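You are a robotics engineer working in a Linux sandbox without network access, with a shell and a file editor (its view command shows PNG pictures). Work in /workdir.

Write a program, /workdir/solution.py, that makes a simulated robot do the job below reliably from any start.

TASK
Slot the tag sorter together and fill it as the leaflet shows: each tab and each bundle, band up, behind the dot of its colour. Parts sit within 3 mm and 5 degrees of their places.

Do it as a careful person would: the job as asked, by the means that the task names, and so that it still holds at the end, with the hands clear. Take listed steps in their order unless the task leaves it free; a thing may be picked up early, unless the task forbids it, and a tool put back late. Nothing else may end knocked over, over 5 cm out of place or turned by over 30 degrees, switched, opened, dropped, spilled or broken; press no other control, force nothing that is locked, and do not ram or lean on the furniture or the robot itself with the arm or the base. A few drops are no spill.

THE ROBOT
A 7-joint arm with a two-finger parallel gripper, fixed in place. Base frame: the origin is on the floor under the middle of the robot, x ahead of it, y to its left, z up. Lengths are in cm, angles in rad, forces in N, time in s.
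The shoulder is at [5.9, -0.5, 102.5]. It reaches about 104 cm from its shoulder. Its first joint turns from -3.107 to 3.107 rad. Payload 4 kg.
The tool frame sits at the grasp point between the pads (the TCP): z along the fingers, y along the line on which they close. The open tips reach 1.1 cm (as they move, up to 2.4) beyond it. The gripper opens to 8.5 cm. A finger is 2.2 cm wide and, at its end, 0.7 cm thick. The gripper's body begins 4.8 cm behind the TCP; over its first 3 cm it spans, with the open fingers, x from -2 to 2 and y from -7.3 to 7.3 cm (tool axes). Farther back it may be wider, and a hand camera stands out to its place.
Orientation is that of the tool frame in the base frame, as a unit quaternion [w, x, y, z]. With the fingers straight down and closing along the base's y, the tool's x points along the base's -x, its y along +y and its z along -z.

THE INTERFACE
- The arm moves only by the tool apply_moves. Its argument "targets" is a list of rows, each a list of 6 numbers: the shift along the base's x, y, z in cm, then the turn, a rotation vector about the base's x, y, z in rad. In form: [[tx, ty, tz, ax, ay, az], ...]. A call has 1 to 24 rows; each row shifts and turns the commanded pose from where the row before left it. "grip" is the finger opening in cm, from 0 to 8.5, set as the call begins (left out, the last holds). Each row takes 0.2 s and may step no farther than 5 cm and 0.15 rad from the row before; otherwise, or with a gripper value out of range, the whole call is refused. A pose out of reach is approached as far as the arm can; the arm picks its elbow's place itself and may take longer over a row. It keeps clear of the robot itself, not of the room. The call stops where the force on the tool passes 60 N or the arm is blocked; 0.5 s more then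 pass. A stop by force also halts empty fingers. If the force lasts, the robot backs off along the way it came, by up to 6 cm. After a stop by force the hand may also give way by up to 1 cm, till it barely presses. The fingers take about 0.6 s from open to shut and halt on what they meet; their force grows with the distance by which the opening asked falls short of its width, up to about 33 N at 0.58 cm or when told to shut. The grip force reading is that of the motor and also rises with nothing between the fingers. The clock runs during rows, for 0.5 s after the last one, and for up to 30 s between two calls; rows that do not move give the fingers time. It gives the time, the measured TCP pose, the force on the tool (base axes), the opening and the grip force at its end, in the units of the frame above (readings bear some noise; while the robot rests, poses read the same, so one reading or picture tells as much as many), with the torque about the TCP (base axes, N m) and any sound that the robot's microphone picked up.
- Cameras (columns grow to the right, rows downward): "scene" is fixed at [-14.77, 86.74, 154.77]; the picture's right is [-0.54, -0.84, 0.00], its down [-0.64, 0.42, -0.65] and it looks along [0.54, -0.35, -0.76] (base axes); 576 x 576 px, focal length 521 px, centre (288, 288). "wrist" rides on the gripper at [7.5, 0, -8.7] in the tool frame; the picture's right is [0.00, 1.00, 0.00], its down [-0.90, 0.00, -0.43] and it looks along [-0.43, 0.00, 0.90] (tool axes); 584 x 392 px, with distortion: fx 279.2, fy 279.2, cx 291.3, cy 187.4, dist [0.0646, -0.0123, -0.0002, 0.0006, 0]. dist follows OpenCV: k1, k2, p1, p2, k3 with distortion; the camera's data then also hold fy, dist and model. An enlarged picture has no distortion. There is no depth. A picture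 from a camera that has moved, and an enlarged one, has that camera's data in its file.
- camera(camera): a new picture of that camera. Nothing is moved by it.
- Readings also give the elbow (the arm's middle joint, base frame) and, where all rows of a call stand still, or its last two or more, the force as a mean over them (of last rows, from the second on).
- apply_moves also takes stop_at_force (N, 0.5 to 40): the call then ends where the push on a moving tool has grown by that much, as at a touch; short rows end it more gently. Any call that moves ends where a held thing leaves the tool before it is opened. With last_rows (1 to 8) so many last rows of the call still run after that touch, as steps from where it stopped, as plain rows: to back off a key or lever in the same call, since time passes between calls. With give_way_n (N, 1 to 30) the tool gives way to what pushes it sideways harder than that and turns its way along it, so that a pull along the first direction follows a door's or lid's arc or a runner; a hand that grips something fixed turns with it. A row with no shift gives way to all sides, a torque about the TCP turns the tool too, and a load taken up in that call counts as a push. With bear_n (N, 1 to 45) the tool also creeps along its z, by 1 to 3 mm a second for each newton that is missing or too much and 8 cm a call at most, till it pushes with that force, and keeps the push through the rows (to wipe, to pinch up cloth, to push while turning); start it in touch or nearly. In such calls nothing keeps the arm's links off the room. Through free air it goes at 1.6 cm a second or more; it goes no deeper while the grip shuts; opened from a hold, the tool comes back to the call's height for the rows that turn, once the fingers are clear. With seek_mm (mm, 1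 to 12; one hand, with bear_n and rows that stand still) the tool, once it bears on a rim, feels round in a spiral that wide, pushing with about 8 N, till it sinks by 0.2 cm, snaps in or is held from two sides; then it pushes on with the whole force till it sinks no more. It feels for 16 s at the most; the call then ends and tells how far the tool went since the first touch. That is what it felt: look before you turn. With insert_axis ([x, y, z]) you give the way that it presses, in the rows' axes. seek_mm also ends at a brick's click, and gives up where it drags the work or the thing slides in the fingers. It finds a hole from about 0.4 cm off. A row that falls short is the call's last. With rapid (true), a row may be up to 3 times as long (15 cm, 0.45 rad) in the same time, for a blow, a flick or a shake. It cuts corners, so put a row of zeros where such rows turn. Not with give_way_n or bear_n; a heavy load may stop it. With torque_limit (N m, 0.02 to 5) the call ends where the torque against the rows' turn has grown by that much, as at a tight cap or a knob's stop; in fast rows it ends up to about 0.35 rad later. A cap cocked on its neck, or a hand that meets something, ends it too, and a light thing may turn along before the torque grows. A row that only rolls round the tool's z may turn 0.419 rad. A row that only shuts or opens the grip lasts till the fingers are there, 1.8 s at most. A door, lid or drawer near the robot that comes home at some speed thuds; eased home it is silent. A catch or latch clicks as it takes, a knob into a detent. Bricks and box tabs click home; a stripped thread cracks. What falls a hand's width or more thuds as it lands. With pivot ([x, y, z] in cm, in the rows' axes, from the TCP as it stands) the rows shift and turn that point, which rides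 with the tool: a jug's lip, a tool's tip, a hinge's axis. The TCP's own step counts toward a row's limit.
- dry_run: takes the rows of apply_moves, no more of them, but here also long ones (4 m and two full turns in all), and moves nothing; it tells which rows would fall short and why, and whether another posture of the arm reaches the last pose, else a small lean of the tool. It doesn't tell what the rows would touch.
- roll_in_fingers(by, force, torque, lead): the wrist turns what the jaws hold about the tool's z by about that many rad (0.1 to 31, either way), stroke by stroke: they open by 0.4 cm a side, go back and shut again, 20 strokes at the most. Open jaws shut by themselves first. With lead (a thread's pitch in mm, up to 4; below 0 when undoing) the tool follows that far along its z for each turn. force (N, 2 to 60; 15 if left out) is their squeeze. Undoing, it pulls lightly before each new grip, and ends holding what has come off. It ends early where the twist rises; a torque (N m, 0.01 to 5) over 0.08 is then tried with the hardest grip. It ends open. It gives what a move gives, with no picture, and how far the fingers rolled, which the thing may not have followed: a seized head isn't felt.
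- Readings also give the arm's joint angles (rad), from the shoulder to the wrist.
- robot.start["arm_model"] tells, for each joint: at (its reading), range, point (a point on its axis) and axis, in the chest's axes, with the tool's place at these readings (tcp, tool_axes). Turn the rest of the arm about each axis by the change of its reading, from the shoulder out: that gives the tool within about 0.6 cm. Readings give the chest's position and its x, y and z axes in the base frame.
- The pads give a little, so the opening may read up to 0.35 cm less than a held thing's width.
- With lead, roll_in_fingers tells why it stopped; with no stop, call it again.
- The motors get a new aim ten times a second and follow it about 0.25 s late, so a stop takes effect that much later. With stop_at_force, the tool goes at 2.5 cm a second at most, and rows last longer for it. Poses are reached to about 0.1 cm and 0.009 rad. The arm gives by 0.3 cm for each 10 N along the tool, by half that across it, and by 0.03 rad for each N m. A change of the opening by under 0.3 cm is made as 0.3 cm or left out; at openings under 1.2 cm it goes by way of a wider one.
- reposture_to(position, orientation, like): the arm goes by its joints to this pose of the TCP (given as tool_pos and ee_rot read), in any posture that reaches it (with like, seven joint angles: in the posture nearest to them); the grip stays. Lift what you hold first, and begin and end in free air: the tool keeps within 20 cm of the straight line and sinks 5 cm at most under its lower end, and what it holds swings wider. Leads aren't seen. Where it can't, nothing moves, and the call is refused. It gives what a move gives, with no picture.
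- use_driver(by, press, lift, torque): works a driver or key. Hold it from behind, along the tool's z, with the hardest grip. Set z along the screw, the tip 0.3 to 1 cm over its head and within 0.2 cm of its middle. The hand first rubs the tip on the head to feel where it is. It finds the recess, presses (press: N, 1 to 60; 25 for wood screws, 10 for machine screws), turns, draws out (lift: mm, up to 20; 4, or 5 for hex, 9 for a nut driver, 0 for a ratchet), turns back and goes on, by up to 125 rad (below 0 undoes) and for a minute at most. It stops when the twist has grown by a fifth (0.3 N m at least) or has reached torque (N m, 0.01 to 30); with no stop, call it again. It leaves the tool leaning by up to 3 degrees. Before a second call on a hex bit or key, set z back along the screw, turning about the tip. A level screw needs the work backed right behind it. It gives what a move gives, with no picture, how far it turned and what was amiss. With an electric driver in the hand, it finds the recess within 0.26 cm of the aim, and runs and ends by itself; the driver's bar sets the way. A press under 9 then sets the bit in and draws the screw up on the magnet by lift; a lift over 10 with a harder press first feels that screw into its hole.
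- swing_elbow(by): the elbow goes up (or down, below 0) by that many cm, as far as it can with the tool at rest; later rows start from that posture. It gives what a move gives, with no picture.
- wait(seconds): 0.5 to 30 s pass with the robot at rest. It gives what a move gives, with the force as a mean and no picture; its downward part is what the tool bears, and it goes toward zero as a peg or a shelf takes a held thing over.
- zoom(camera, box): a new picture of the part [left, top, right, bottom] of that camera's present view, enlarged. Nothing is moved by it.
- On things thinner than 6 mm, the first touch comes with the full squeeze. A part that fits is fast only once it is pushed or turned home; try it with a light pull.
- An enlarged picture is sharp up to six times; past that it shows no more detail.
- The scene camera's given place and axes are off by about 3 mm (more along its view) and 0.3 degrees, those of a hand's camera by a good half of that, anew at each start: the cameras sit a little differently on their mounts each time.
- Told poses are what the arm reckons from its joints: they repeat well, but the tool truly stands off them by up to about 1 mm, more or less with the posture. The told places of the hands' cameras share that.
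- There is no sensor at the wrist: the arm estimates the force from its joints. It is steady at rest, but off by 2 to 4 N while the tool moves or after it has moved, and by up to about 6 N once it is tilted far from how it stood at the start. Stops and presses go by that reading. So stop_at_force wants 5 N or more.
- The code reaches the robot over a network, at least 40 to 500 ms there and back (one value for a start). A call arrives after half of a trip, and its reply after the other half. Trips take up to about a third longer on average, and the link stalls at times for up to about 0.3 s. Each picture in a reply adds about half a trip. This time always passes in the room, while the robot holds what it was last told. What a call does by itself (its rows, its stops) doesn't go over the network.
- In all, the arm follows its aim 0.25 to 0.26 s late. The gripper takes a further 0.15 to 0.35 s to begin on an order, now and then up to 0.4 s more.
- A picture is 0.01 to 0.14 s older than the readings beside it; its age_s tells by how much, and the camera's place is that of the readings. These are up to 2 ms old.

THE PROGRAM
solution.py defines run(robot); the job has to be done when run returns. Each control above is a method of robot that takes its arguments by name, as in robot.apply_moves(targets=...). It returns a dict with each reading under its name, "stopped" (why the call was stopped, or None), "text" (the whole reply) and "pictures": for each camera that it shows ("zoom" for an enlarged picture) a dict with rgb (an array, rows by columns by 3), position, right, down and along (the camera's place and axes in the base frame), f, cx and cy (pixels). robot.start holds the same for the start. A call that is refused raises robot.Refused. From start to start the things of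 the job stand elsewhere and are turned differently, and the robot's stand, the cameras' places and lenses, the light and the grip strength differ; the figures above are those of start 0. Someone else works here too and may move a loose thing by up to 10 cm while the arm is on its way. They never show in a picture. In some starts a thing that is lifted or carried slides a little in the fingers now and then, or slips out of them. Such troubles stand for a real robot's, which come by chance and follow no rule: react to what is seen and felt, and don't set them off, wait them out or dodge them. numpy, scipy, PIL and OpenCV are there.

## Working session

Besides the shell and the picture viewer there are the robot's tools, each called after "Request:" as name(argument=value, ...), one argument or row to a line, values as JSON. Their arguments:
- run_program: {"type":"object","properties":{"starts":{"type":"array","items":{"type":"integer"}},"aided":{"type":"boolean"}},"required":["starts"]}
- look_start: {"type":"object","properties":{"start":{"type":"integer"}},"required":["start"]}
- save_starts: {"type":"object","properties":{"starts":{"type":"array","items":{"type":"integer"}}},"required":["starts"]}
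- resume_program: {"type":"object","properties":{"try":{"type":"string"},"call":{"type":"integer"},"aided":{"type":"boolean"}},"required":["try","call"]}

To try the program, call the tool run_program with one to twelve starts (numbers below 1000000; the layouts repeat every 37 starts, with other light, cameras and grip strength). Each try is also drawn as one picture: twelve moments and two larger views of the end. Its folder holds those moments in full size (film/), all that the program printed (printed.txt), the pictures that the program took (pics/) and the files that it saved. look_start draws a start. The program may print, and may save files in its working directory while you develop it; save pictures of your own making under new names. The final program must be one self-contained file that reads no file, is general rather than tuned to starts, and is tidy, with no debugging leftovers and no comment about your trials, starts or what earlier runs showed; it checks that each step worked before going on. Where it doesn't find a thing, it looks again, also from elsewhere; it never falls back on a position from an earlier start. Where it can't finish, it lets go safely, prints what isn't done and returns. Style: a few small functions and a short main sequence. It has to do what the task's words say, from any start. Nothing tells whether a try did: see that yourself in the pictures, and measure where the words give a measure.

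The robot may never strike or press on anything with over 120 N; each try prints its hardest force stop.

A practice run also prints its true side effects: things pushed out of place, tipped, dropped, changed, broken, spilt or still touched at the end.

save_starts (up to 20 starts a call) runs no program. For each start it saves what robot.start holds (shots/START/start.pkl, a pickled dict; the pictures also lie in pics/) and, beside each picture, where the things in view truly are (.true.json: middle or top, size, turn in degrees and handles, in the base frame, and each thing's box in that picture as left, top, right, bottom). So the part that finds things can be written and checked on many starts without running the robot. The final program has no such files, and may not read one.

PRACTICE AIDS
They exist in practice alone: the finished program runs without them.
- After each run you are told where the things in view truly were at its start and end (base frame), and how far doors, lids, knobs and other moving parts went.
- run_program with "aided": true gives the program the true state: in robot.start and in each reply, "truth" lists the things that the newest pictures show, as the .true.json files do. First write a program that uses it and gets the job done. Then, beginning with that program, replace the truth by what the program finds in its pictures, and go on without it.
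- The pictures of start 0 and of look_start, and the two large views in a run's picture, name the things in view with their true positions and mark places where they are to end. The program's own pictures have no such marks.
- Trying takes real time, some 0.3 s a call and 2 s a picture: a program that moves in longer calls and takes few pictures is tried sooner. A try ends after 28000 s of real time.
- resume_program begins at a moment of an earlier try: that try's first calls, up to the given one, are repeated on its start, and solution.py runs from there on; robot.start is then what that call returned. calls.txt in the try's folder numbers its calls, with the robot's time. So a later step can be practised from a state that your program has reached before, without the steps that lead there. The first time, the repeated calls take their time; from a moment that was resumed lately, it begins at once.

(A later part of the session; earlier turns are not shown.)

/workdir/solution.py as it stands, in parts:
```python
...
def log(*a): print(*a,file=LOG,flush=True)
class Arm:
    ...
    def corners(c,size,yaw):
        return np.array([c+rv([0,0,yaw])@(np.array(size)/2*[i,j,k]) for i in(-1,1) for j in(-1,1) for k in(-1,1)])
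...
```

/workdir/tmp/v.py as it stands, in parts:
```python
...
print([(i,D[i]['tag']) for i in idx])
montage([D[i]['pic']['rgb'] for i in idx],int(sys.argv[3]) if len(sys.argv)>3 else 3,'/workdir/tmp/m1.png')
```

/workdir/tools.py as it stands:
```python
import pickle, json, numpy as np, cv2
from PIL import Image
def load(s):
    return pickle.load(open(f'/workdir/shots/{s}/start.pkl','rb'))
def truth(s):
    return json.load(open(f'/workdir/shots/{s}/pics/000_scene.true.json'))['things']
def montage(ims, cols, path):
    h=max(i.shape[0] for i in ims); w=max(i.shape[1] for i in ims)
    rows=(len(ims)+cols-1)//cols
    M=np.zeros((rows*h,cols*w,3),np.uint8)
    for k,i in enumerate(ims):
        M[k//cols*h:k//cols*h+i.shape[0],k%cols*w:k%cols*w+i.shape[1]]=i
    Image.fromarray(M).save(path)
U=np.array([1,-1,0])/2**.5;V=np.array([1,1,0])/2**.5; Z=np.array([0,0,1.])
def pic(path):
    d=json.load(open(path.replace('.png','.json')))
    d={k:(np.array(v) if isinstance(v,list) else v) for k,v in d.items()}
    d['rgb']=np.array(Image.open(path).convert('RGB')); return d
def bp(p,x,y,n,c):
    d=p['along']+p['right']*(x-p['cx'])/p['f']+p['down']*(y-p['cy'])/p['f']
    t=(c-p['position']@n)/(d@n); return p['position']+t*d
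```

```bash
cd /workdir
cat > p1_geom.py <<'E'
"""Slots the tag sorter together and fills it: walls, dividers, tabs, bundles.

Poses are 4x4 matrices, lengths cm. A part's frame sits in the middle of its
top face, x along its length, y through its thickness, z up. The sorter's frame
sits in the middle of the base's top face, with the dots on its -y side.
"""
import itertools
from dataclasses import dataclass

import cv2
import numpy as np
from scipy.optimize import least_squares
from scipy.spatial.transform import Rotation

UP = np.array([0.0, 0.0, 1.0])
COLOURS = ("blue", "yellow", "red", "green", "purple")
# Log chroma (red against green, red and green against blue) of what is in view.
CHROMA = {"blue": (-0.46, -0.72), "yellow": (0.2, 1.3), "red": (1.0, 0.62),
          "green": (-0.7, 0.15), "purple": (0.35, -0.45), "wood": (0.25, 0.47),
          "grey": (-0.06, 0.0), "cloth": (-0.36, -0.26)}
PITCH = 6.6         # from pocket to pocket
GROOVE = 1.9        # from the base's middle line to a groove
DOTS = np.array([[PITCH * k, -3.9, 0.0] for k in range(-2, 3)])
BASE_HEIGHT = 1.8
TIP = 2.4           # from the TCP to the shut fingertips
WRIST = 30.95       # from the TCP back to the wrist
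REACH = 73.0        # from the shoulder to the wrist of the stretched arm


class Trouble(Exception):
    """A step did not work out."""


# ---------------------------------------------------------------- geometry

def pose(shift=(0, 0, 0), turn=(0, 0, 0)):
    return frame(shift, Rotation.from_rotvec(np.array(turn, float)).as_matrix())


def frame(origin, axes):
    matrix = np.eye(4)
    matrix[:3, :3], matrix[:3, 3] = axes, origin
    return matrix


def inverse(matrix):
    return frame(-matrix[:3, :3].T @ matrix[:3, 3], matrix[:3, :3].T)


def apply(matrix, points):
    return np.asarray(points, float) @ matrix[:3, :3].T + matrix[:3, 3]


def unit(vector):
    return vector / np.linalg.norm(vector, axis=-1, keepdims=True)


def turn_of(matrix):
    return Rotation.from_matrix(matrix[:3, :3]).as_rotvec()


def yaw_of(matrix):
    return np.arctan2(matrix[1, 0], matrix[0, 0])


def wrap(angle):
    return (angle + np.pi) % (2 * np.pi) - np.pi


def raised(matrix, height):
    return pose(height * UP) @ matrix


def turned_about(matrix, point, turn):
    return pose(point, turn) @ pose(-np.asarray(point)) @ matrix


class Shape:
    """A flat part: an outline in x and z, drawn out along y, with its edges as sample points."""

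    def __init__(self, length, thickness, height, notches=(), marks=()):
        self.length, self.thickness, self.height = length, thickness, height
        self.notches = np.array(notches)
        x, y = length / 2, thickness / 2
        outline = [(x, 0), (x, -height), (-x, -height), (-x, 0)]
        for n in notches:
            outline += [(n - 0.43, 0), (n - 0.23, -0.2), (n - 0.23, -2.2),
                        (n + 0.23, -2.2), (n + 0.23, -0.2), (n + 0.43, 0)]
        edges = [((a, -y, b), (a, y, b)) for a, b in outline]
        for (a, b), (c, d) in zip(outline, outline[1:] + outline[:1]):
            edges += [((a, side, b), (c, side, d)) for side in (-y, y)]
        points, tangents = [], []
        for start, end in np.array(edges + list(marks), float):
            size = np.linalg.norm(end - start)
            count = int(np.ceil(4 * np.sqrt(size)))
            points += [start + (end - start) * (k + 1) / (count + 1) for k in range(count)]
            tangents += [(end - start) / size] * count
        self.points, self.tangents = np.array(points), np.array(tangents)
        self.corners = np.array(list(itertools.product((-x, x), (-y, y), (-height, 0))))

    def hides(self, at, points, eye, skin=0.02):
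        """Which of the points does this shape, standing at `at`, hide from the eye?"""
        start = apply(inverse(at), points)
        ray = apply(inverse(at), eye) - start + 1e-9
        ends = (np.stack([self.corners[0] + skin, self.corners[-1] - skin])[:, None] - start) / ray
        enter, leave = np.maximum(ends.min(0).max(1), 0), ends.max(0).min(1)
        hidden = enter < leave
        if len(self.notches):
            steps = enter + (leave - enter) * np.linspace(0, 1, 9)[:, None]
            x, _, z = (start + steps[..., None] * ray).T
            off = np.abs(x[..., None] - self.notches).min(-1) - skin
            in_notch = (z > -2.2 - skin) & (off < 0.23 + np.maximum(z + 0.2, 0))
            hidden &= ~in_notch.all(1)
        return hidden


def ring(centre, radius, sides=12):
    angles = np.linspace(0, 2 * np.pi, sides + 1)
    points = centre + radius * np.c_[np.cos(angles), np.sin(angles), 0 * angles]
    return list(zip(points[:-1], points[1:]))


BASE = Shape(39, 10.5, BASE_HEIGHT, marks=[edge for dot in DOTS for edge in ring(dot, 0.66)])
FINGER = Shape(2.2, 0.75, 3.8)
KNUCKLE = Shape(2.2, 1.8, 5.0)
WALL = Shape(36, 0.4, 5, notches=PITCH * np.arange(-2.5, 3))
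DIVIDER = Shape(7, 0.4, 5.6)
TAB = Shape(3, 0.84, 3.2)
BUNDLE = Shape(5.5, 2, 9)

E
cat > p2_vision.py <<'E'

# ------------------------------------------------------------------ seeing

def camera_pose(picture):
    axes = np.array([picture[key] for key in ("right", "down", "along")], float).T
    return frame(picture["position"], Rotation.from_matrix(axes).as_matrix())


class View:
    """An undistorted picture with its camera's pose and the fingers that stand in it."""

    def __init__(self, picture, fix=np.eye(4), fingers=()):
        self.rgb = np.asarray(picture["rgb"], np.float32)
        self.told = camera_pose(picture)
        self.camera = self.told @ fix
        self.focal, self.centre = picture["f"], np.array([picture["cx"], picture["cy"]]) - 0.5
        self.size = np.array(self.rgb.shape[1::-1])
        self.fingers = list(fingers)
        logs = np.log(cv2.GaussianBlur(self.rgb, (0, 0), 0.7) + 8)
        red, green, blue = logs.transpose(2, 0, 1)
        self.light = logs.mean(2)
        self.chroma = np.dstack([red - green, (red + green) / 2 - blue])
        self.smooth = np.sqrt(cv2.GaussianBlur(self.rgb, (0, 0), 1.0) + 8)

    def pixels(self, local):
        return self.centre + self.focal * local[..., :2] / np.maximum(local[..., 2:], 0.1)

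    def project(self, points):
        return self.pixels(apply(inverse(self.camera), points))

    def rays(self, pixels):
        flat = (np.atleast_2d(pixels) - self.centre) / self.focal
        return np.c_[flat, np.ones(len(flat))] @ self.camera[:3, :3].T

    def shows(self, points, blockers=(), margin=5):
        pixels = self.project(points)
        seen = ((pixels > margin) & (pixels < self.size - 1 - margin)).all(1)
        for shape, at in blockers:
            seen &= ~shape.hides(at, points, self.camera[:3, 3])
        for shape, at in self.fingers:
            seen &= ~shape.hides(at, points, self.camera[:3, 3], skin=-0.03)
        return seen

    def masks(self):
        """For each name in CHROMA, the pixels that are nearest to it."""
        nearest = np.argmin([((self.chroma - np.float32(c)) ** 2).sum(2)
                             for c in CHROMA.values()], axis=0)
        return {name: nearest == k for k, name in enumerate(CHROMA)}


def sample(image, pixels):
    pixels = np.asarray(pixels, np.float32)
    pixels = pixels[None] if pixels.ndim == 2 else pixels
    return cv2.remap(image, pixels, None, cv2.INTER_LINEAR, borderMode=cv2.BORDER_REPLICATE)


def find_dots(view):
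    """Round coloured spots with wood all round them, as (colour, pixel)."""
    masks, dots = view.masks(), []
    for colour in COLOURS:
        count, labels, stats, _ = cv2.connectedComponentsWithStats(masks[colour].astype(np.uint8))
        for k in range(1, count):
            left, top, width, height, area = stats[k]
            if area < 6 or min(left, top, *(view.size - [left + width, top + height])) < 4:
                continue
            box = np.s_[top - 4:top + height + 4, left - 4:left + width + 4]
            blob = (labels[box] == k).astype(np.uint8)
            near, far = (cv2.dilate(blob, np.ones((n, n))) > 0 for n in (5, 7))
            rows, columns = np.nonzero(blob)
            ellipse = 4 * np.pi * np.sqrt(max(np.linalg.det(np.cov(rows, columns, bias=True)), 0))
            if masks["wood"][box][far & ~near].mean() < 0.8 or area < 0.975 * ellipse - 2:
                continue
            dots.append((colour, np.array([columns.mean() + left - 4, rows.mean() + top - 4])))
    return dots


def find_row(view):
    """The sorter's pose and the order of its colours, from five evenly spaced dots."""
    dots = find_dots(view)
    if len(dots) < len(DOTS):
        return None
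    rays = view.rays([pixel for _, pixel in dots])
    flat = rays / np.maximum(-rays[:, 2:], 0.05)
    for first, last in itertools.permutations(range(len(dots)), 2):
        step = (flat[last] - flat[first]) / 4
        gaps = np.linalg.norm(flat[first] + np.arange(5)[:, None, None] * step - flat, axis=2)
        order = [dots[k][0] for k in gaps.argmin(1)]
        if len(set(order)) < 5 or gaps.min(1).max() > 0.08 * np.linalg.norm(step):
            continue
        middle = view.camera[:3, 3] + PITCH / np.linalg.norm(step) * flat[gaps.argmin(1)].mean(0)
        at = pose(middle, np.arctan2(step[1], step[0]) * UP) @ pose(-DOTS[2])
        wood = view.masks()["wood"].astype(np.float32)
        behind, before = (sample(wood, view.project(apply(at, DOTS + [0, side, 0]))).mean()
                          for side in (3.9, -3.0))
        if behind > max(before, 0.5):
            return at, order
    return None


def dot_sightings(views, at, order, slack):
    """The dots seen within `slack` cm of where they are expected, as (view, dot, pixel)."""
    found = []
    for view in views:
        for colour, pixel in find_dots(view):
            dot = DOTS[order.index(colour)]
            offset = apply(at, dot) - view.camera[:3, 3]
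            if np.linalg.norm(np.cross(offset, unit(view.rays(pixel)[0]))) < slack:
                found.append((view, dot, pixel))
    return found


def calibrate(views, at, order):
    """How the hand camera sits on its mount, and the sorter's pose, from the dots."""
    sightings = dot_sightings(views, at, order, 1.5)
    if len(sightings) < 2 * len(views):
        raise Trouble("too few dots were seen to measure the base")

    def unpack(x):
        return pose(x[:3], x[3:6]), at @ pose(x[6:9], x[9] * UP)

    def errors(x):
        fix, base = unpack(x)
        misses = []
        for view, dot, pixel in sightings:
            local = apply(inverse(view.told @ fix) @ base, dot)
            misses += list((view.pixels(local) - pixel) * local[2] / view.focal / 0.03)
        return np.r_[misses, x[:3] / 0.2, x[3:6] / 0.004]

    return unpack(least_squares(errors, np.zeros(10), loss="soft_l1", x_scale="jac").x)


class Outline:
    """The edge points of some shapes, fixed in one frame, as far as one view shows them."""

    def __init__(self, view, pieces, at, blockers, floor):
        self.view = view
        points = np.vstack([apply(place, shape.points) for shape, place in pieces])
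        tangents = np.vstack([shape.tangents @ place[:3, :3].T for shape, place in pieces])
        world = apply(at, points)
        seen = view.shows(world, [*blockers, *((shape, at @ place) for shape, place in pieces)])
        seen &= world[:, 2] > floor
        along = view.project(apply(at, points + 0.01 * tangents)) - view.project(world)
        self.points, self.normals = points[seen], unit(along[seen] + 1e-9) @ [[0, 1], [-1, 0]]

    def motion(self, at):
        """The points in the camera's frame, and how they go with six small moves of `at`."""
        local = inverse(self.view.camera) @ at
        moves = [np.broadcast_to(axis, self.points.shape) for axis in np.eye(3)]
        moves += [np.cross(axis, self.points) for axis in np.eye(3)]
        return apply(local, self.points), np.array(moves) @ local[:3, :3].T

    def rates(self, at):
        """Pixels, and the pixels that each point goes across its edge for each of the moves."""
        points, moves = self.motion(at)
        pixels = self.view.pixels(points)
        shifts = (self.view.pixels(points + 1e-4 * moves) - pixels) / 1e-4
        return pixels, (shifts * self.normals).sum(2).T

    def scores(self, at, trials):
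        """For each trial move, how much of the outline lies on edges of its direction."""
        across, down = (cv2.Sobel(self.view.smooth, -1, *d, scale=1 / 8) for d in ((1, 0), (0, 1)))
        maps = []
        for angle in np.arange(16) * np.pi / 16:
            c, s = np.float32(np.cos(angle)), np.float32(np.sin(angle))
            edge = np.maximum(np.linalg.norm(c * across + s * down, axis=2)
                              - np.linalg.norm(c * down - s * across, axis=2), 0)
            ridge = edge - cv2.GaussianBlur(edge, (0, 0), 4) / 2
            maps.append(np.maximum(ridge, 0) / (np.maximum(ridge, 0) + EDGE))
        maps = np.array(maps)
        bins = np.round(np.arctan2(*self.normals.T[::-1]) * 16 / np.pi).astype(int) % 16
        points, moves = self.motion(at)
        totals = []
        for some in np.array_split(trials, len(trials) // 500 + 1):
            pixels = self.view.pixels(points + np.tensordot(some, moves, 1))
            x, y = np.clip(pixels + 0.5, 0, self.view.size - 1).astype(int).transpose(2, 0, 1)
            totals.append(maps[bins, y, x].sum(1))
        return np.concatenate(totals)

    def misses(self, pixels, width):
        """How far across each point the strongest near edge lies, and its strength (0 to 1)."""
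        steps = np.arange(-width - 1, width + 1.01, 0.25)
        line = sample(self.view.smooth, pixels[:, None] + steps[:, None] * self.normals[:, None])
        edge = np.linalg.norm(line[:, 6:] - line[:, :-6], axis=2) / 1.5
        peaks = (edge[:, 1:-1] >= edge[:, 2:]) & (edge[:, 1:-1] > edge[:, :-2])
        strength = peaks * edge[:, 1:-1] / (edge[:, 1:-1] + EDGE)
        steps = steps[4:-4]
        best = (strength * (1 - 0.3 * (steps / width) ** 2)).argmax(1)
        return steps[best], strength[np.arange(len(best)), best]


EDGE = 0.12         # contrast of a faint edge


def fit(pieces, at, views, span, spread, blockers=(), floor=0):
    """Lays the edges of `pieces` on the edges in the views.

    Tries all moves of `at` within `span`, then refines the best one, with
    `spread` as the expected size of the error. Both are three shifts and three
    turns in the frame of `at`. Returns the pose and the share of the outline
    that lies on edges.
    """
    def outlines():
        found = [Outline(view, pieces, at, blockers, floor) for view in views]
        return [outline for outline in found if len(outline.points) > 10]

    start, seen = at, outlines()
    if not seen:
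        return at, 0.0
    rate = np.percentile(np.abs(np.vstack([outline.rates(at)[1] for outline in seen])), 95, axis=0)
    counts = np.array(span) * rate / 1.5
    while np.prod(2 * np.ceil(counts) + 1) > 30000:
        counts /= 1.1
    trials = np.array(list(itertools.product(
        *(np.linspace(-s, s, 2 * int(np.ceil(n)) + 1) for s, n in zip(span, counts)))))
    best = trials[sum(outline.scores(at, trials) for outline in seen).argmax()]
    at = at @ pose(best[:3], best[3:])
    seen = outlines()
    if not seen:
        return at, 0.0
    for width in (4, 3, 2, 2, 2):
        pixels, rates = zip(*(outline.rates(at) for outline in seen))
        miss, strength = np.hstack([o.misses(p, width) for o, p in zip(seen, pixels)])
        rates = np.vstack(rates)
        moved = inverse(start) @ at
        moved = np.r_[moved[:3, 3], turn_of(moved)]
        prior, step = 1 / np.maximum(spread, 1e-6) ** 2, np.zeros(6)
        for _ in range(4):
            weights = strength ** 2 / (1 + ((miss - rates @ step) / (0.4 * width)) ** 2) ** 2 / 2
            step = np.linalg.solve(rates.T * weights @ rates + np.diag(prior),
                                   rates.T * weights @ miss - prior * moved)
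        at = at @ pose(step[:3], step[3:])
    return at, np.mean((strength > 0.4) & (np.abs(miss) < 1.6))

E
cat > dev.py <<'E'
import pickle,sys,time
exec(open('/workdir/p1_geom.py').read()); exec(open('/workdir/p2_vision.py').read())
from tools import montage,load,truth,U,V,Z
np.set_printoptions(precision=2,suppress=True,linewidth=170)
def Rq(q): return Rotation.from_quat([q[1],q[2],q[3],q[0]]).as_matrix()
def draw(view,pieces,at,blockers=(),floor=0,scale=1,im=None,col=(255,0,255)):
    o=Outline(view,pieces,at,blockers,floor); 
    if im is None: im=cv2.resize(view.rgb.astype(np.uint8),None,fx=scale,fy=scale,interpolation=cv2.INTER_CUBIC)
    for p in view.project(apply(at,o.points)): 
        q=(p+.5)*scale-.5; cv2.circle(im,(int(q[0]*16),int(q[1]*16)),12,col,-1,cv2.LINE_AA,4)
    return im
def d6(a,b):
    m=inverse(a)@b; return np.r_[m[:3,3],np.degrees(turn_of(m))]
E
cat > tmp/t1.py <<'E'
import sys; sys.path.insert(0,'/workdir')
from dev import *
n=0
for s in range(40):
    v=View(load(s)['pictures']['scene']); r=find_row(v)
    w=np.mean([x['centre'] for x in truth(s) if x['name']=='long wall'],0)-10*V; w[2]=76.4
    if r is None: print(s,'none',len(find_dots(v)),end='; ')
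    else:
        e=np.linalg.norm(r[0][:3,3]-w); n+=1
        if e>2.5 or r[1]!=list(COLOURS): print(s,e,r[1])
print(n)
for run in ('011_start9','011_start2','010_start9','010_start2'):
    D=pickle.load(open(f'runs/{run}/data.pkl','rb'))
    vs=[View(d['pic']) for d in D[:16]]
    rows=[find_row(v) for v in vs]; print([len(find_dots(v)) for v in vs],[int(r is not None) for r in rows])
    at,order=[r for r in rows if r][0]
    for sel in (vs[:8],vs,[vs[i] for i in (1,2,3,5,9,10)]):
        fix,base=calibrate(sel,at,order)
        res=[]
        for v,dot,px in dot_sightings(vs,base,order,1.5):
            l=apply(inverse(v.told@fix)@base,dot); res.append((v.pixels(l)-px)*l[2]/v.focal)
        print(d6(np.eye(4),fix),base[:3,3],np.degrees(yaw_of(base)).round(2),'rms',np.std(res,0).round(3)*10)
    w=np.mean([x['centre'] for x in D[0]['truth'] if x['name']=='long wall'],0)-10*V; print('truth',w)
E
python3 tmp/t1.py
```

```text
0 none 6; 1 none 7; 2 none 6; 3 none 9; 5 none 5; 6 none 8; 9 none 7; 10 none 8; 11 none 9; 12 none 6; 17 none 11; 18 none 14; 19 none 5; 20 none 6; 22 none 12; 24 none 8; 26 none 9; 27 none 7; 28 none 12; 31 none 6; 34 none 9; 36 none 5; 18
[4, 2, 4, 2, 4, 5, 5, 4, 2, 4, 6, 5, 5, 7, 4, 2] [0, 0, 0, 0, 0, 1, 0, 0, 0, 0, 1, 0, 0, 0, 0, 0]
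[ 0.   -0.06  0.   -0.06 -0.07 -0.03] [41.86 53.56 76.52] -45.18 rms [0.32 0.52]
[ 0.   -0.06  0.   -0.06 -0.01 -0.21] [41.85 53.57 76.51] -45.0 rms [0.3  0.21]
[-0.05 -0.01  0.04  0.06  0.11 -0.24] [41.82 53.57 76.48] -44.93 rms [0.44 0.23]
truth [41.33 53.43 77.1 ]
[4, 2, 5, 2, 4, 5, 5, 4, 2, 5, 4, 3, 3, 8, 4, 2] [0, 0, 0, 0, 0, 1, 0, 0, 0, 1, 0, 0, 0, 0, 0, 0]
[ 0.14 -0.05 -0.08  0.07 -0.26  0.04] [31.04 42.84 76.57] -45.23 rms [0.4  0.43]
[ 0.09 -0.04 -0.05  0.11 -0.11 -0.08] [31.03 42.85 76.56] -45.05 rms [0.23 0.25]
[ 0.13 -0.   -0.07  0.24 -0.11 -0.1 ] [31.07 42.83 76.57] -45.04 rms [0.29 0.35]
truth [30.73 42.78 77.1 ]
[4, 2, 3, 2, 3, 4, 5, 4, 2, 4, 12, 3, 4, 9, 10, 2] [0, 0, 0, 0, 0, 0, 0, 0, 0, 0, 1, 0, 0, 0, 0, 0]
[ 0.01 -0.05 -0.01 -0.03 -0.07 -0.11] [41.85 53.56 76.53] -45.09 rms [0.29 0.34]
[ 0.   -0.08  0.01 -0.08 -0.01 -0.21] [41.85 53.57 76.51] -44.98 rms [0.24 0.21]
[ 0.02 -0.04  0.07 -0.03 -0.11 -0.24] [41.81 53.58 76.47] -44.96 rms [0.35 0.26]
truth [41.33 53.43 77.1 ]
[4, 2, 4, 2, 4, 5, 6, 4, 2, 5, 5, 3, 4, 4, 4, 2] [0, 0, 0, 0, 0, 1, 0, 0, 0, 1, 1, 0, 0, 0, 0, 0]
[ 0.13 -0.05 -0.06  0.09 -0.23 -0.  ] [31.05 42.85 76.55] -45.2 rms [0.62 0.54]
[ 0.08 -0.01 -0.04  0.19 -0.08 -0.11] [31.02 42.85 76.55] -45.01 rms [0.47 0.34]
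[ 0.12  0.   -0.06  0.28 -0.11 -0.11] [31.07 42.84 76.58] -45.03 rms [0.54 0.44]
truth [30.73 42.78 77.1 ]
```

```bash
cd /workdir && cat > tmp/t2.py <<'E'
import sys; sys.path.insert(0,'/workdir')
from dev import *
for run in ('011_start9','011_start2'):
    D=pickle.load(open(f'runs/{run}/data.pkl','rb'))
    vs=[View(d['pic']) for d in D[:16]]
    at,order=[r for r in map(find_row,vs) if r][0]
    fix,base=calibrate(vs,at,order)
    vs=[View(d['pic'],fix) for d in D[:16]]
    for x in D[0]['truth'][:4]: print(x['name'],apply(inverse(base),x['centre']),x['centre'])
    # profile across v on plane z=0
    for i in (2,5,9):
        v=vs[i]; ys=np.arange(-6.5,6.5,.02); P=np.array([[[x,y,0] for y in ys] for x in np.arange(-2.5,2.5,.1) if abs(x)>1])
        L=sample(v.smooth,v.project(apply(base,P))).mean(0).mean(1); g=np.abs(np.gradient(L))
        print(i,[(round(ys[k],2),round(g[k],2)) for k in range(1,len(g)-1) if g[k]>g[k-1] and g[k]>=g[k+1] and g[k]>.08].__repr__().replace('np.float64','').replace('np.float32',''))
ims=[]
for i in (2,5,9,10):
    im=draw(vs[i],[(BASE,np.eye(4))],base)
    for c,p in find_dots(vs[i]): cv2.circle(im,tuple(p.astype(int)),4,(255,255,255),1)
    ims.append(im)
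montage(ims,2,'tmp/m1.png')
E
python3 tmp/t2.py
```

```text
long wall [-0.27  7.55  0.59] [47.0, 59.1, 77.1]
long wall [-0.27 11.51  0.59] [49.8, 61.9, 77.1]
divider [-25.01  -9.98   0.89] [17.1, 64.2, 77.4]
divider [-33.78  -9.98   0.89] [10.9, 70.4, 77.4]
2 [((-5.08), (0.19)), ((-2.56), (0.3)), ((-2.42), (0.33)), ((-2.02), (0.49))]
5 [((-5.22), (0.3)), ((-2.58), (0.42)), ((-2.4), (0.11)), ((-2.16), (0.31)), ((1.2), (0.23)), ((1.6), (0.28)), ((4.3), (0.2)), ((5.28), (0.23))]
9 [((-5.22), (0.14)), ((-5.18), (0.14)), ((-5.08), (0.13)), ((-2.72), (0.14)), ((-2.62), (0.24)), ((-2.56), (0.24)), ((-2.06), (0.25)), ((-1.94), (0.13)), ((1.16), (0.23)), ((1.26), (0.26)), ((1.38), (0.13)), ((1.66), (0.3)), ((1.7), (0.3)), ((1.78), (0.18)), ((4.3), (0.28)), ((5.4), (0.09))]
long wall [-0.13  7.72  0.54] [36.4, 48.4, 77.1]
long wall [-0.21 11.75  0.54] [39.2, 51.3, 77.1]
divider [-24.94  -9.76   0.84] [6.5, 53.6, 77.4]
divider [-33.7   -9.77   0.84] [0.3, 59.8, 77.4]
2 [((-4.98), (0.18)), ((-2.58), (0.25)), ((-2.44), (0.3)), ((-2.04), (0.37)), ((-1.82), (0.09)), ((1.22), (0.25))]
5 [((-5.78), (0.1)), ((-5.52), (0.09)), ((-5.16), (0.31)), ((-2.54), (0.42)), ((-2.08), (0.37)), ((1.24), (0.36)), ((1.68), (0.37)), ((4.34), (0.3)), ((5.8), (0.27))]
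9 [((-5.1), (0.16)), ((-5.0), (0.09)), ((-2.66), (0.22)), ((-2.52), (0.22)), ((-2.4), (0.11)), ((-2.22), (0.13)), ((-2.12), (0.21)), ((-2.0), (0.17)), ((1.04), (0.09)), ((1.14), (0.21)), ((1.18), (0.21)), ((1.24), (0.22)), ((1.28), (0.22)), ((1.38), (0.1)), ((1.56), (0.15)), ((1.68), (0.23)), ((4.22), (0.13)), ((4.28), (0.21)), ((4.32), (0.22)), ((4.36), (0.22)), ((4.42), (0.21)), ((4.52), (0.09))]
```

View /workdir/tmp/m1.png

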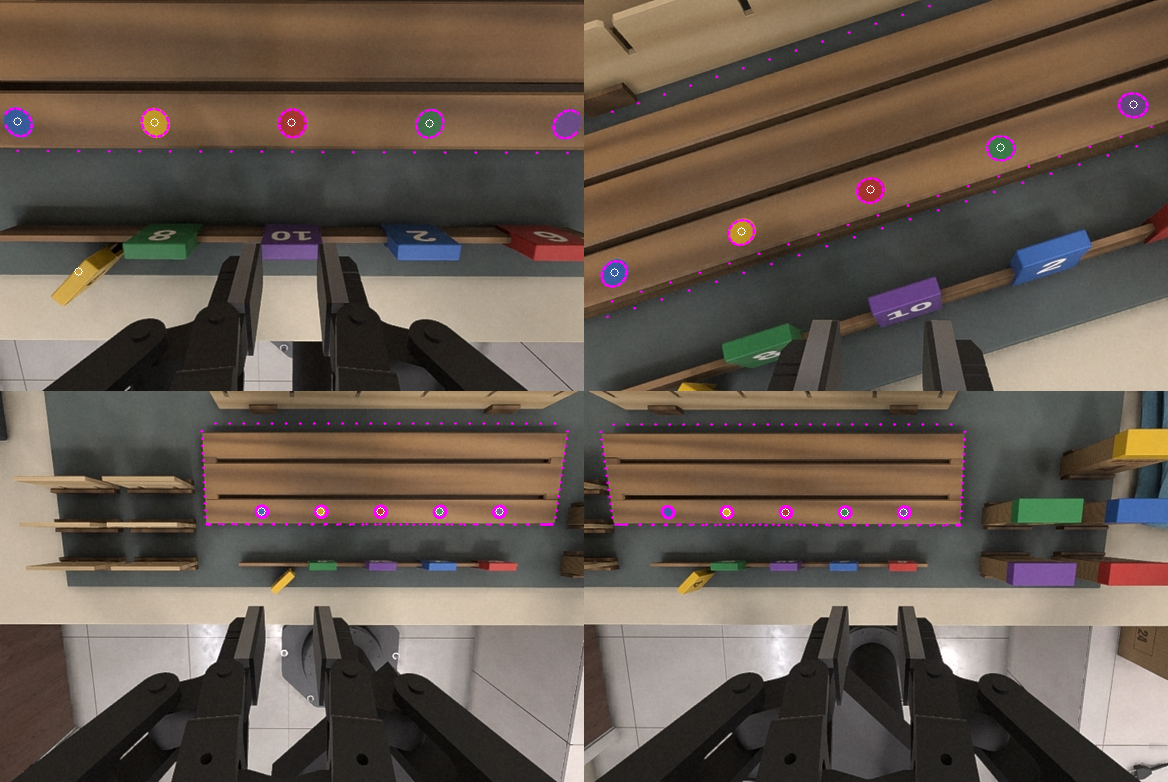

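```bash
cd /workdir && python3 - <<'E'
import re
s=open('p1_geom.py').read()
s=s.replace('[PITCH * k, -3.9, 0.0]','[PITCH * k, -3.5, 0.0]').replace('Shape(39, 10.5,','Shape(39, 9.4,').replace('ring(dot, 0.66)','ring(dot, 0.65)')
s=s.replace('"grey": (-0.06, 0.0), ','"table": (0.05, 0.17), "grey": (-0.08, -0.02),\n          ')
s=s.replace('''FINGER = Shape(2.2, 0.75, 3.8)
KNUCKLE = Shape(2.2, 1.8, 5.0)
''','''# One finger, in blocks: shape, gap to the pad's face, distance back from the tip.
FINGER = ((Shape(2.2, 0.75, 3.8), 0.0, 0.0), (Shape(2.4, 1.7, 6), 0.1, 1.1),
          (Shape(3.6, 6, 4), 0.5, 3.6))
''')
open('p1_geom.py','w').write(s)
s=open('p2_vision.py').read()
a=s.index('def find_dots'); b=s.index('def find_row')
s=s[:a]+'''def find_dots(view):
    """Coloured spots with wood round them, as (colour, pixel)."""
    masks, dots = view.masks(), []
    for colour in COLOURS:
        count, labels, stats, middles = cv2.connectedComponentsWithStats(
            masks[colour].astype(np.uint8))
        for k in range(1, count):
            left, top, width, height, area = stats[k]
            if area < 5 or min(left, top, *(view.size - [left + width, top + height])) < 4:
                continue
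            box = np.s_[top - 4:top + height + 4, left - 4:left + width + 4]
            blob = (labels[box] == k).astype(np.uint8)
            near, far = (cv2.dilate(blob, np.ones((n, n))) > 0 for n in (3, 7))
            if masks["wood"][box][far & ~near].mean() > 0.5:
                dots.append((colour, middles[k]))
    return dots


'''+s[b:]
s=s.replace('for side in (3.9, -3.0))','for side in (3.5, -3.0))')
s=s.replace('''            if np.linalg.norm(np.cross(offset, unit(view.rays(pixel)[0]))) < slack:
''','''            rim = apply(at, [start for start, _ in ring(dot, 0.9)])
            if (np.linalg.norm(np.cross(offset, unit(view.rays(pixel)[0]))) < slack
                    and view.shows(rim).all()):
''')
s=s.replace('''class View:''','''def fingers_at(tool, opening):
    return [(shape, tool @ pose((0, side * (opening / 2 + gap + shape.thickness / 2), TIP - back)))
            for shape, gap, back in FINGER for side in (-1, 1)]


class View:''')
open('p2_vision.py','w').write(s)
E
cat >> dev.py <<'E'
def tool_of(d): return frame(d['p'],d['R'])
def dataset(run):
    D=pickle.load(open(f'/workdir/runs/{run}/data.pkl','rb'))
    vs=[View(d['pic'],np.eye(4),fingers_at(tool_of(d),d['width'])) for d in D[:16]]
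    at,order=[r for r in map(find_row,vs) if r][0]
    fix,base=calibrate(vs,at,order)
    return D,fix,base,lambda i:View(D[i]['pic'],fix,fingers_at(tool_of(D[i]),D[i]['width']))
SH={'long wall':WALL,'divider':DIVIDER,'tab':TAB,'bundle':BUNDLE}
def shape_of(n): return [v for k,v in SH.items() if n.endswith(k)][0]
def true_pose(x): return pose(np.array(x['centre'])+UP*shape_of(x['name']).height/2,np.radians(x['yaw'])*UP)
E
cat > tmp/t3.py <<'E'
import sys; sys.path.insert(0,'/workdir')
from dev import *
print([s for s in range(40) if find_row(View(load(s)['pictures']['scene'])) is None])
rad=np.radians
for run in ('011_start9','011_start2'):
    D,fix,base,view=dataset(run); print(d6(np.eye(4),fix),base[:3,3]); ims=[]
    for i,d in enumerate(D):
        if not d['tag'].startswith('pre'): continue
        n=d['tag'][4:]; v=view(i); c=[x for x in d['truth'] if x['name']==n]
        if not c: continue
        x=min(c,key=lambda x:np.linalg.norm(v.project(true_pose(x)[:3,3])-[292,195])); T=true_pose(x); sh=shape_of(n)
        T[2,3]+=base[2,3]-76.4
        t=time.time(); at,q=fit([(sh,np.eye(4))],T,[v],(.6,.6,0,0,0,rad(2)),(1,1,.02,.005,.005,.1),floor=base[2,3]-.5); t=time.time()-t
        print(i,n[:14],((at[:3,3]-T[:3,3])@np.c_[U,V,Z]),d6(T,at)[3:],'q %.2f t %.2f'%(q,t))
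        ims.append(draw(v,[(sh,np.eye(4))],at,floor=base[2,3]-.5))
    if run=='011_start9':
        v=view(26); im=v.rgb.astype(np.uint8).copy(); F=v.fingers; v.fingers=[]
        for sh,at in F: draw(v,[(sh,np.eye(4))],at,blockers=F,im=im,col=(0,255,0))
        montage([ims[k] for k in (0,1,2,8,13)]+[im],3,'tmp/m1.png')
E
python3 tmp/t3.py
```

```text
[0, 1, 2, 3, 4, 5, 6, 7, 8, 9, 10, 11, 12, 14, 15, 16, 17, 18, 19, 20, 21, 22, 23, 24, 25, 26, 27, 28, 29, 30, 31, 32, 33, 34, 35, 36, 37, 38, 39]Traceback (most recent call last):
  File "/workdir/tmp/t3.py", line 6, in <module>
    D,fix,base,view=dataset(run); print(d6(np.eye(4),fix),base[:3,3]); ims=[]
                    ~~~~~~~^^^^^
  File "/workdir/dev.py", line 18, in dataset
    at,order=[r for r in map(find_row,vs) if r][0]
             ~~~~~~~~~~~~~~~~~~~~~~~~~~~~~~~~~~^^^
IndexError: list index out of range
```

View /workdir/tmp/m1.png

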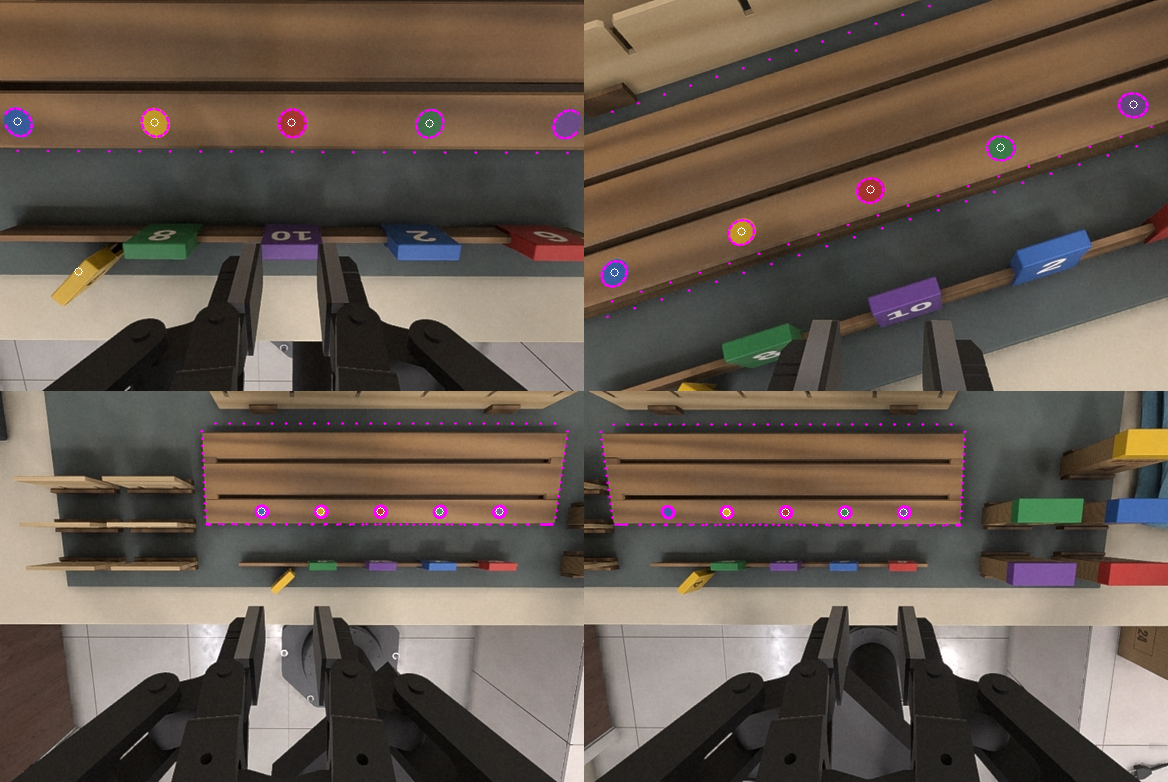

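```bash
cd /workdir && cat > tmp/t4.py <<'E'
import sys; sys.path.insert(0,'/workdir')
from dev import *
D=pickle.load(open(f'runs/011_start9/data.pkl','rb'))
v=View(D[10]['pic']); print([(c,p.round()) for c,p in find_dots(v)][:30]); print(CHROMA)
PAL={'blue':(0,0,255),'yellow':(255,255,0),'red':(255,0,0),'green':(0,200,0),'purple':(160,0,200),'wood':(150,90,40),'table':(230,220,200),'grey':(70,70,70),'cloth':(0,200,200)}
def seg(v):
    im=np.zeros(v.rgb.shape,np.uint8)
    for k,m in v.masks().items(): im[m]=PAL[k]
    return im
montage([seg(v),seg(View(load(0)['pictures']['scene']))],2,'tmp/m1.png')
E
python3 tmp/t4.py | cut -c1-900
```

```text
[('yellow', array([44., 67.])), ('yellow', array([93., 68.])), ('yellow', array([144., 119.])), ('yellow', array([ 87., 172.])), ('red', array([203., 119.])), ('green', array([263., 119.])), ('purple', array([322., 119.])), ('purple', array([460., 181.]))]
{'blue': (-0.46, -0.72), 'yellow': (0.2, 1.3), 'red': (1.0, 0.62), 'green': (-0.7, 0.15), 'purple': (0.35, -0.45), 'wood': (0.25, 0.47), 'table': (0.05, 0.17), 'grey': (-0.08, -0.02), 'cloth': (-0.36, -0.26)}
```

View /workdir/tmp/m1.png

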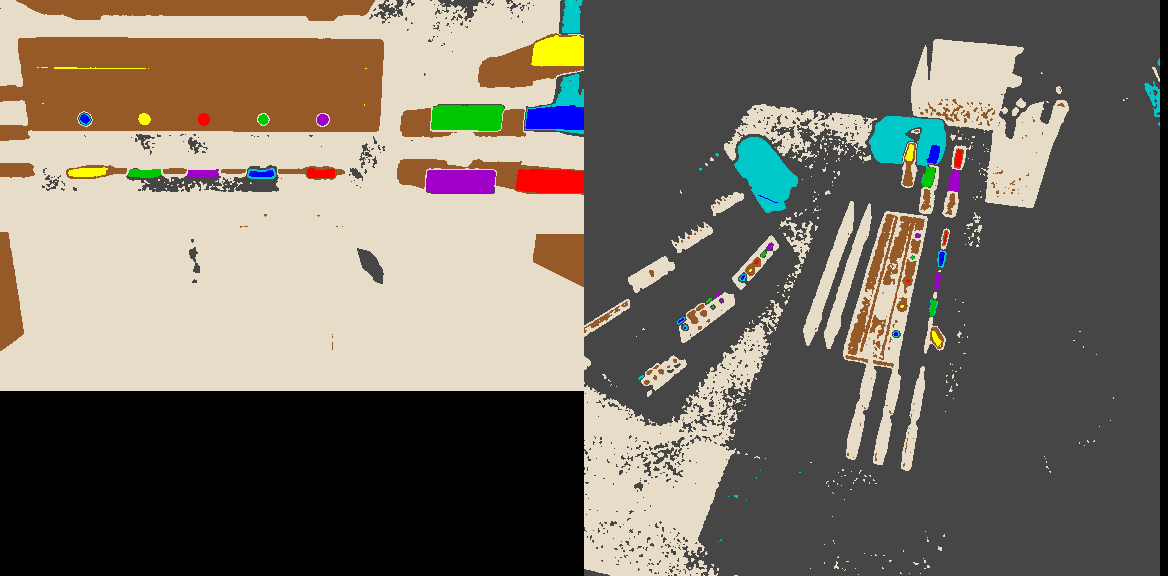

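```bash
cd /workdir && python3 - <<'E'
s=open('p2_vision.py').read()
s=s.replace('def __init__(self, picture, fix=np.eye(4), fingers=()):','def __init__(self, picture, fix=np.eye(4), fingers=(), cast=None):')
s=s.replace('''        self.chroma = np.dstack([red - green, (red + green) / 2 - blue])
''','''        chroma = np.dstack([red - green, (red + green) / 2 - blue])
        self.cast = np.median(chroma, axis=(0, 1)) - NEUTRAL if cast is None else cast
        self.chroma = chroma - np.float32(self.cast)
''')
s=s.replace('''            if area < 5 or min(left, top, *(view.size - [left + width, top + height])) < 4:
                continue
            box = np.s_[top - 4:top + height + 4, left - 4:left + width + 4]''','''            if area < 4 or min(left, top, *(view.size - [left + width, top + height])) < 5:
                continue
            box = np.s_[top - 5:top + height + 5, left - 5:left + width + 5]''')
s=s.replace('for n in (3, 7))','for n in (5, 9))').replace('.mean() > 0.5:\n                dots','.mean() > 0.35:\n                dots')
open('p2_vision.py','w').write(s)
s=open('p1_geom.py').read()
a=s.index('CHROMA = '); b=s.index('PITCH =')
s=s[:a]+'''CHROMA = {"blue": (-0.5, -0.72), "yellow": (0.2, 1.35), "red": (1.0, 0.62),
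          "green": (-0.7, 0.15), "purple": (0.35, -0.42), "wood": (0.25, 0.48),
          "grey": (-0.05, 0.03), "cloth": (-0.3, -0.2)}
NEUTRAL = (0.0, 0.08)   # the median chroma of a wide view
'''+s[b:]
open('p1_geom.py','w').write(s)
s=open('dev.py').read()
s=s.replace('''    vs=[View(d['pic'],np.eye(4),fingers_at(tool_of(d),d['width'])) for d in D[:16]]''','''    cast=View(D[10]['pic']).cast
    vs=[View(d['pic'],np.eye(4),fingers_at(tool_of(d),d['width']),cast) for d in D[:16]]''').replace("D[i]['width']))","D[i]['width']),cast)")
open('dev.py','w').write(s)
E
python3 tmp/t3.py
```

```text
[9, 10, 12]
[ 0.01 -0.06  0.   -0.06 -0.01 -0.21] [41.57 53.29 76.51]
16 long wall [ 0.18  0.14 -0.  ] [ 0.06 -0.02 -0.01] q 0.94 t 0.22
20 long wall [ 0.19  0.17 -0.01] [ 0.08 -0.02 -0.03] q 0.97 t 0.19
24 divider [ 0.19  0.16 -0.  ] [-0.01 -0.   -0.09] q 1.00 t 0.22
28 divider [ 0.11  0.15 -0.  ] [ 0.01  0.01 -0.  ] q 1.00 t 0.23
32 divider [0.14 0.22 0.  ] [-0.02 -0.   -0.03] q 1.00 t 0.21
36 divider [ 0.07  0.04 -0.  ] [-0.   -0.02 -0.07] q 0.95 t 0.20
40 divider [ 0.12  0.13 -0.  ] [ 0.02 -0.01 -0.18] q 1.00 t 0.21
44 divider [0.15 0.15 0.  ] [ 0.04 -0.02 -0.02] q 1.00 t 0.22
48 yellow size ta [ 0.13  0.11 -0.  ] [ 0.01 -0.01 -0.14] q 0.88 t 0.22
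52 green size tab [ 0.1   0.02 -0.  ] [ 0.02 -0.01 -0.13] q 0.91 t 0.22
57 blue size tab [ 0.18  0.19 -0.  ] [ 0.01 -0.02  0.53] q 0.97 t 0.22
61 red size tab [ 0.16  0.15 -0.  ] [-0.01 -0.01 -0.5 ] q 0.91 t 0.19
66 green tag bund [0.14 0.19 0.  ] [ 0.18 -0.05 -0.21] q 1.00 t 0.16
70 red tag bundle [0.11 0.12 0.  ] [-0.03 -0.02 -0.15] q 0.91 t 0.16
74 blue tag bundl [0.18 0.14 0.  ] [ 0.01 -0.01 -0.3 ] q 0.93 t 0.16
78 yellow tag bun [0.13 0.16 0.  ] [ 0.01 -0.04 -0.24] q 0.96 t 0.16
[ 0.09 -0.04 -0.04  0.11 -0.11 -0.08] [30.74 42.57 76.55]
16 long wall [ 0.15 -0.01 -0.01] [ 0.08 -0.01 -0.16] q 0.98 t 0.22
20 long wall [ 0.25 -0.08 -0.01] [ 0.1  -0.01 -0.16] q 0.98 t 0.21
24 divider [ 0.21 -0.08 -0.  ] [0.09 0.03 0.08] q 1.00 t 0.19
28 divider [ 0.2  -0.05 -0.  ] [ 0.08  0.01 -0.03] q 1.00 t 0.20
32 divider [ 0.19 -0.04 -0.  ] [ 0.07  0.01 -0.05] q 1.00 t 0.21
36 divider [ 0.27 -0.05 -0.  ] [ 0.02 -0.   -0.08] q 0.95 t 0.22
40 divider [ 0.18 -0.13 -0.  ] [ 0.07 -0.01 -0.19] q 1.00 t 0.22
44 divider [ 0.11 -0.08 -0.  ] [ 0.09  0.   -0.1 ] q 1.00 t 0.21
48 yellow size ta [ 0.12 -0.09 -0.  ] [-0.  -0.  -0.5] q 1.00 t 0.15
52 green size tab [ 0.21 -0.06 -0.  ] [0.   0.   0.09] q 0.82 t 0.15
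57 blue size tab [ 0.18 -0.07 -0.  ] [ 0.01 -0.01 -0.05] q 0.85 t 0.15
61 red size tab [ 0.13 -0.12 -0.  ] [-0.01 -0.01 -1.1 ] q 0.97 t 0.15
66 green tag bund [ 0.17 -0.11  0.  ] [ 0.04  0.2  -0.7 ] q 1.00 t 0.20
70 red tag bundle [ 0.24 -0.08  0.  ] [-0.01  0.27 -0.33] q 0.98 t 0.21
74 blue tag bundl [ 0.17 -0.13 -0.  ] [ 0.03  0.17 -1.02] q 0.85 t 0.20
78 yellow tag bun [ 0.16 -0.07 -0.  ] [-0.06 -0.11 -0.46] q 0.85 t 0.20
```

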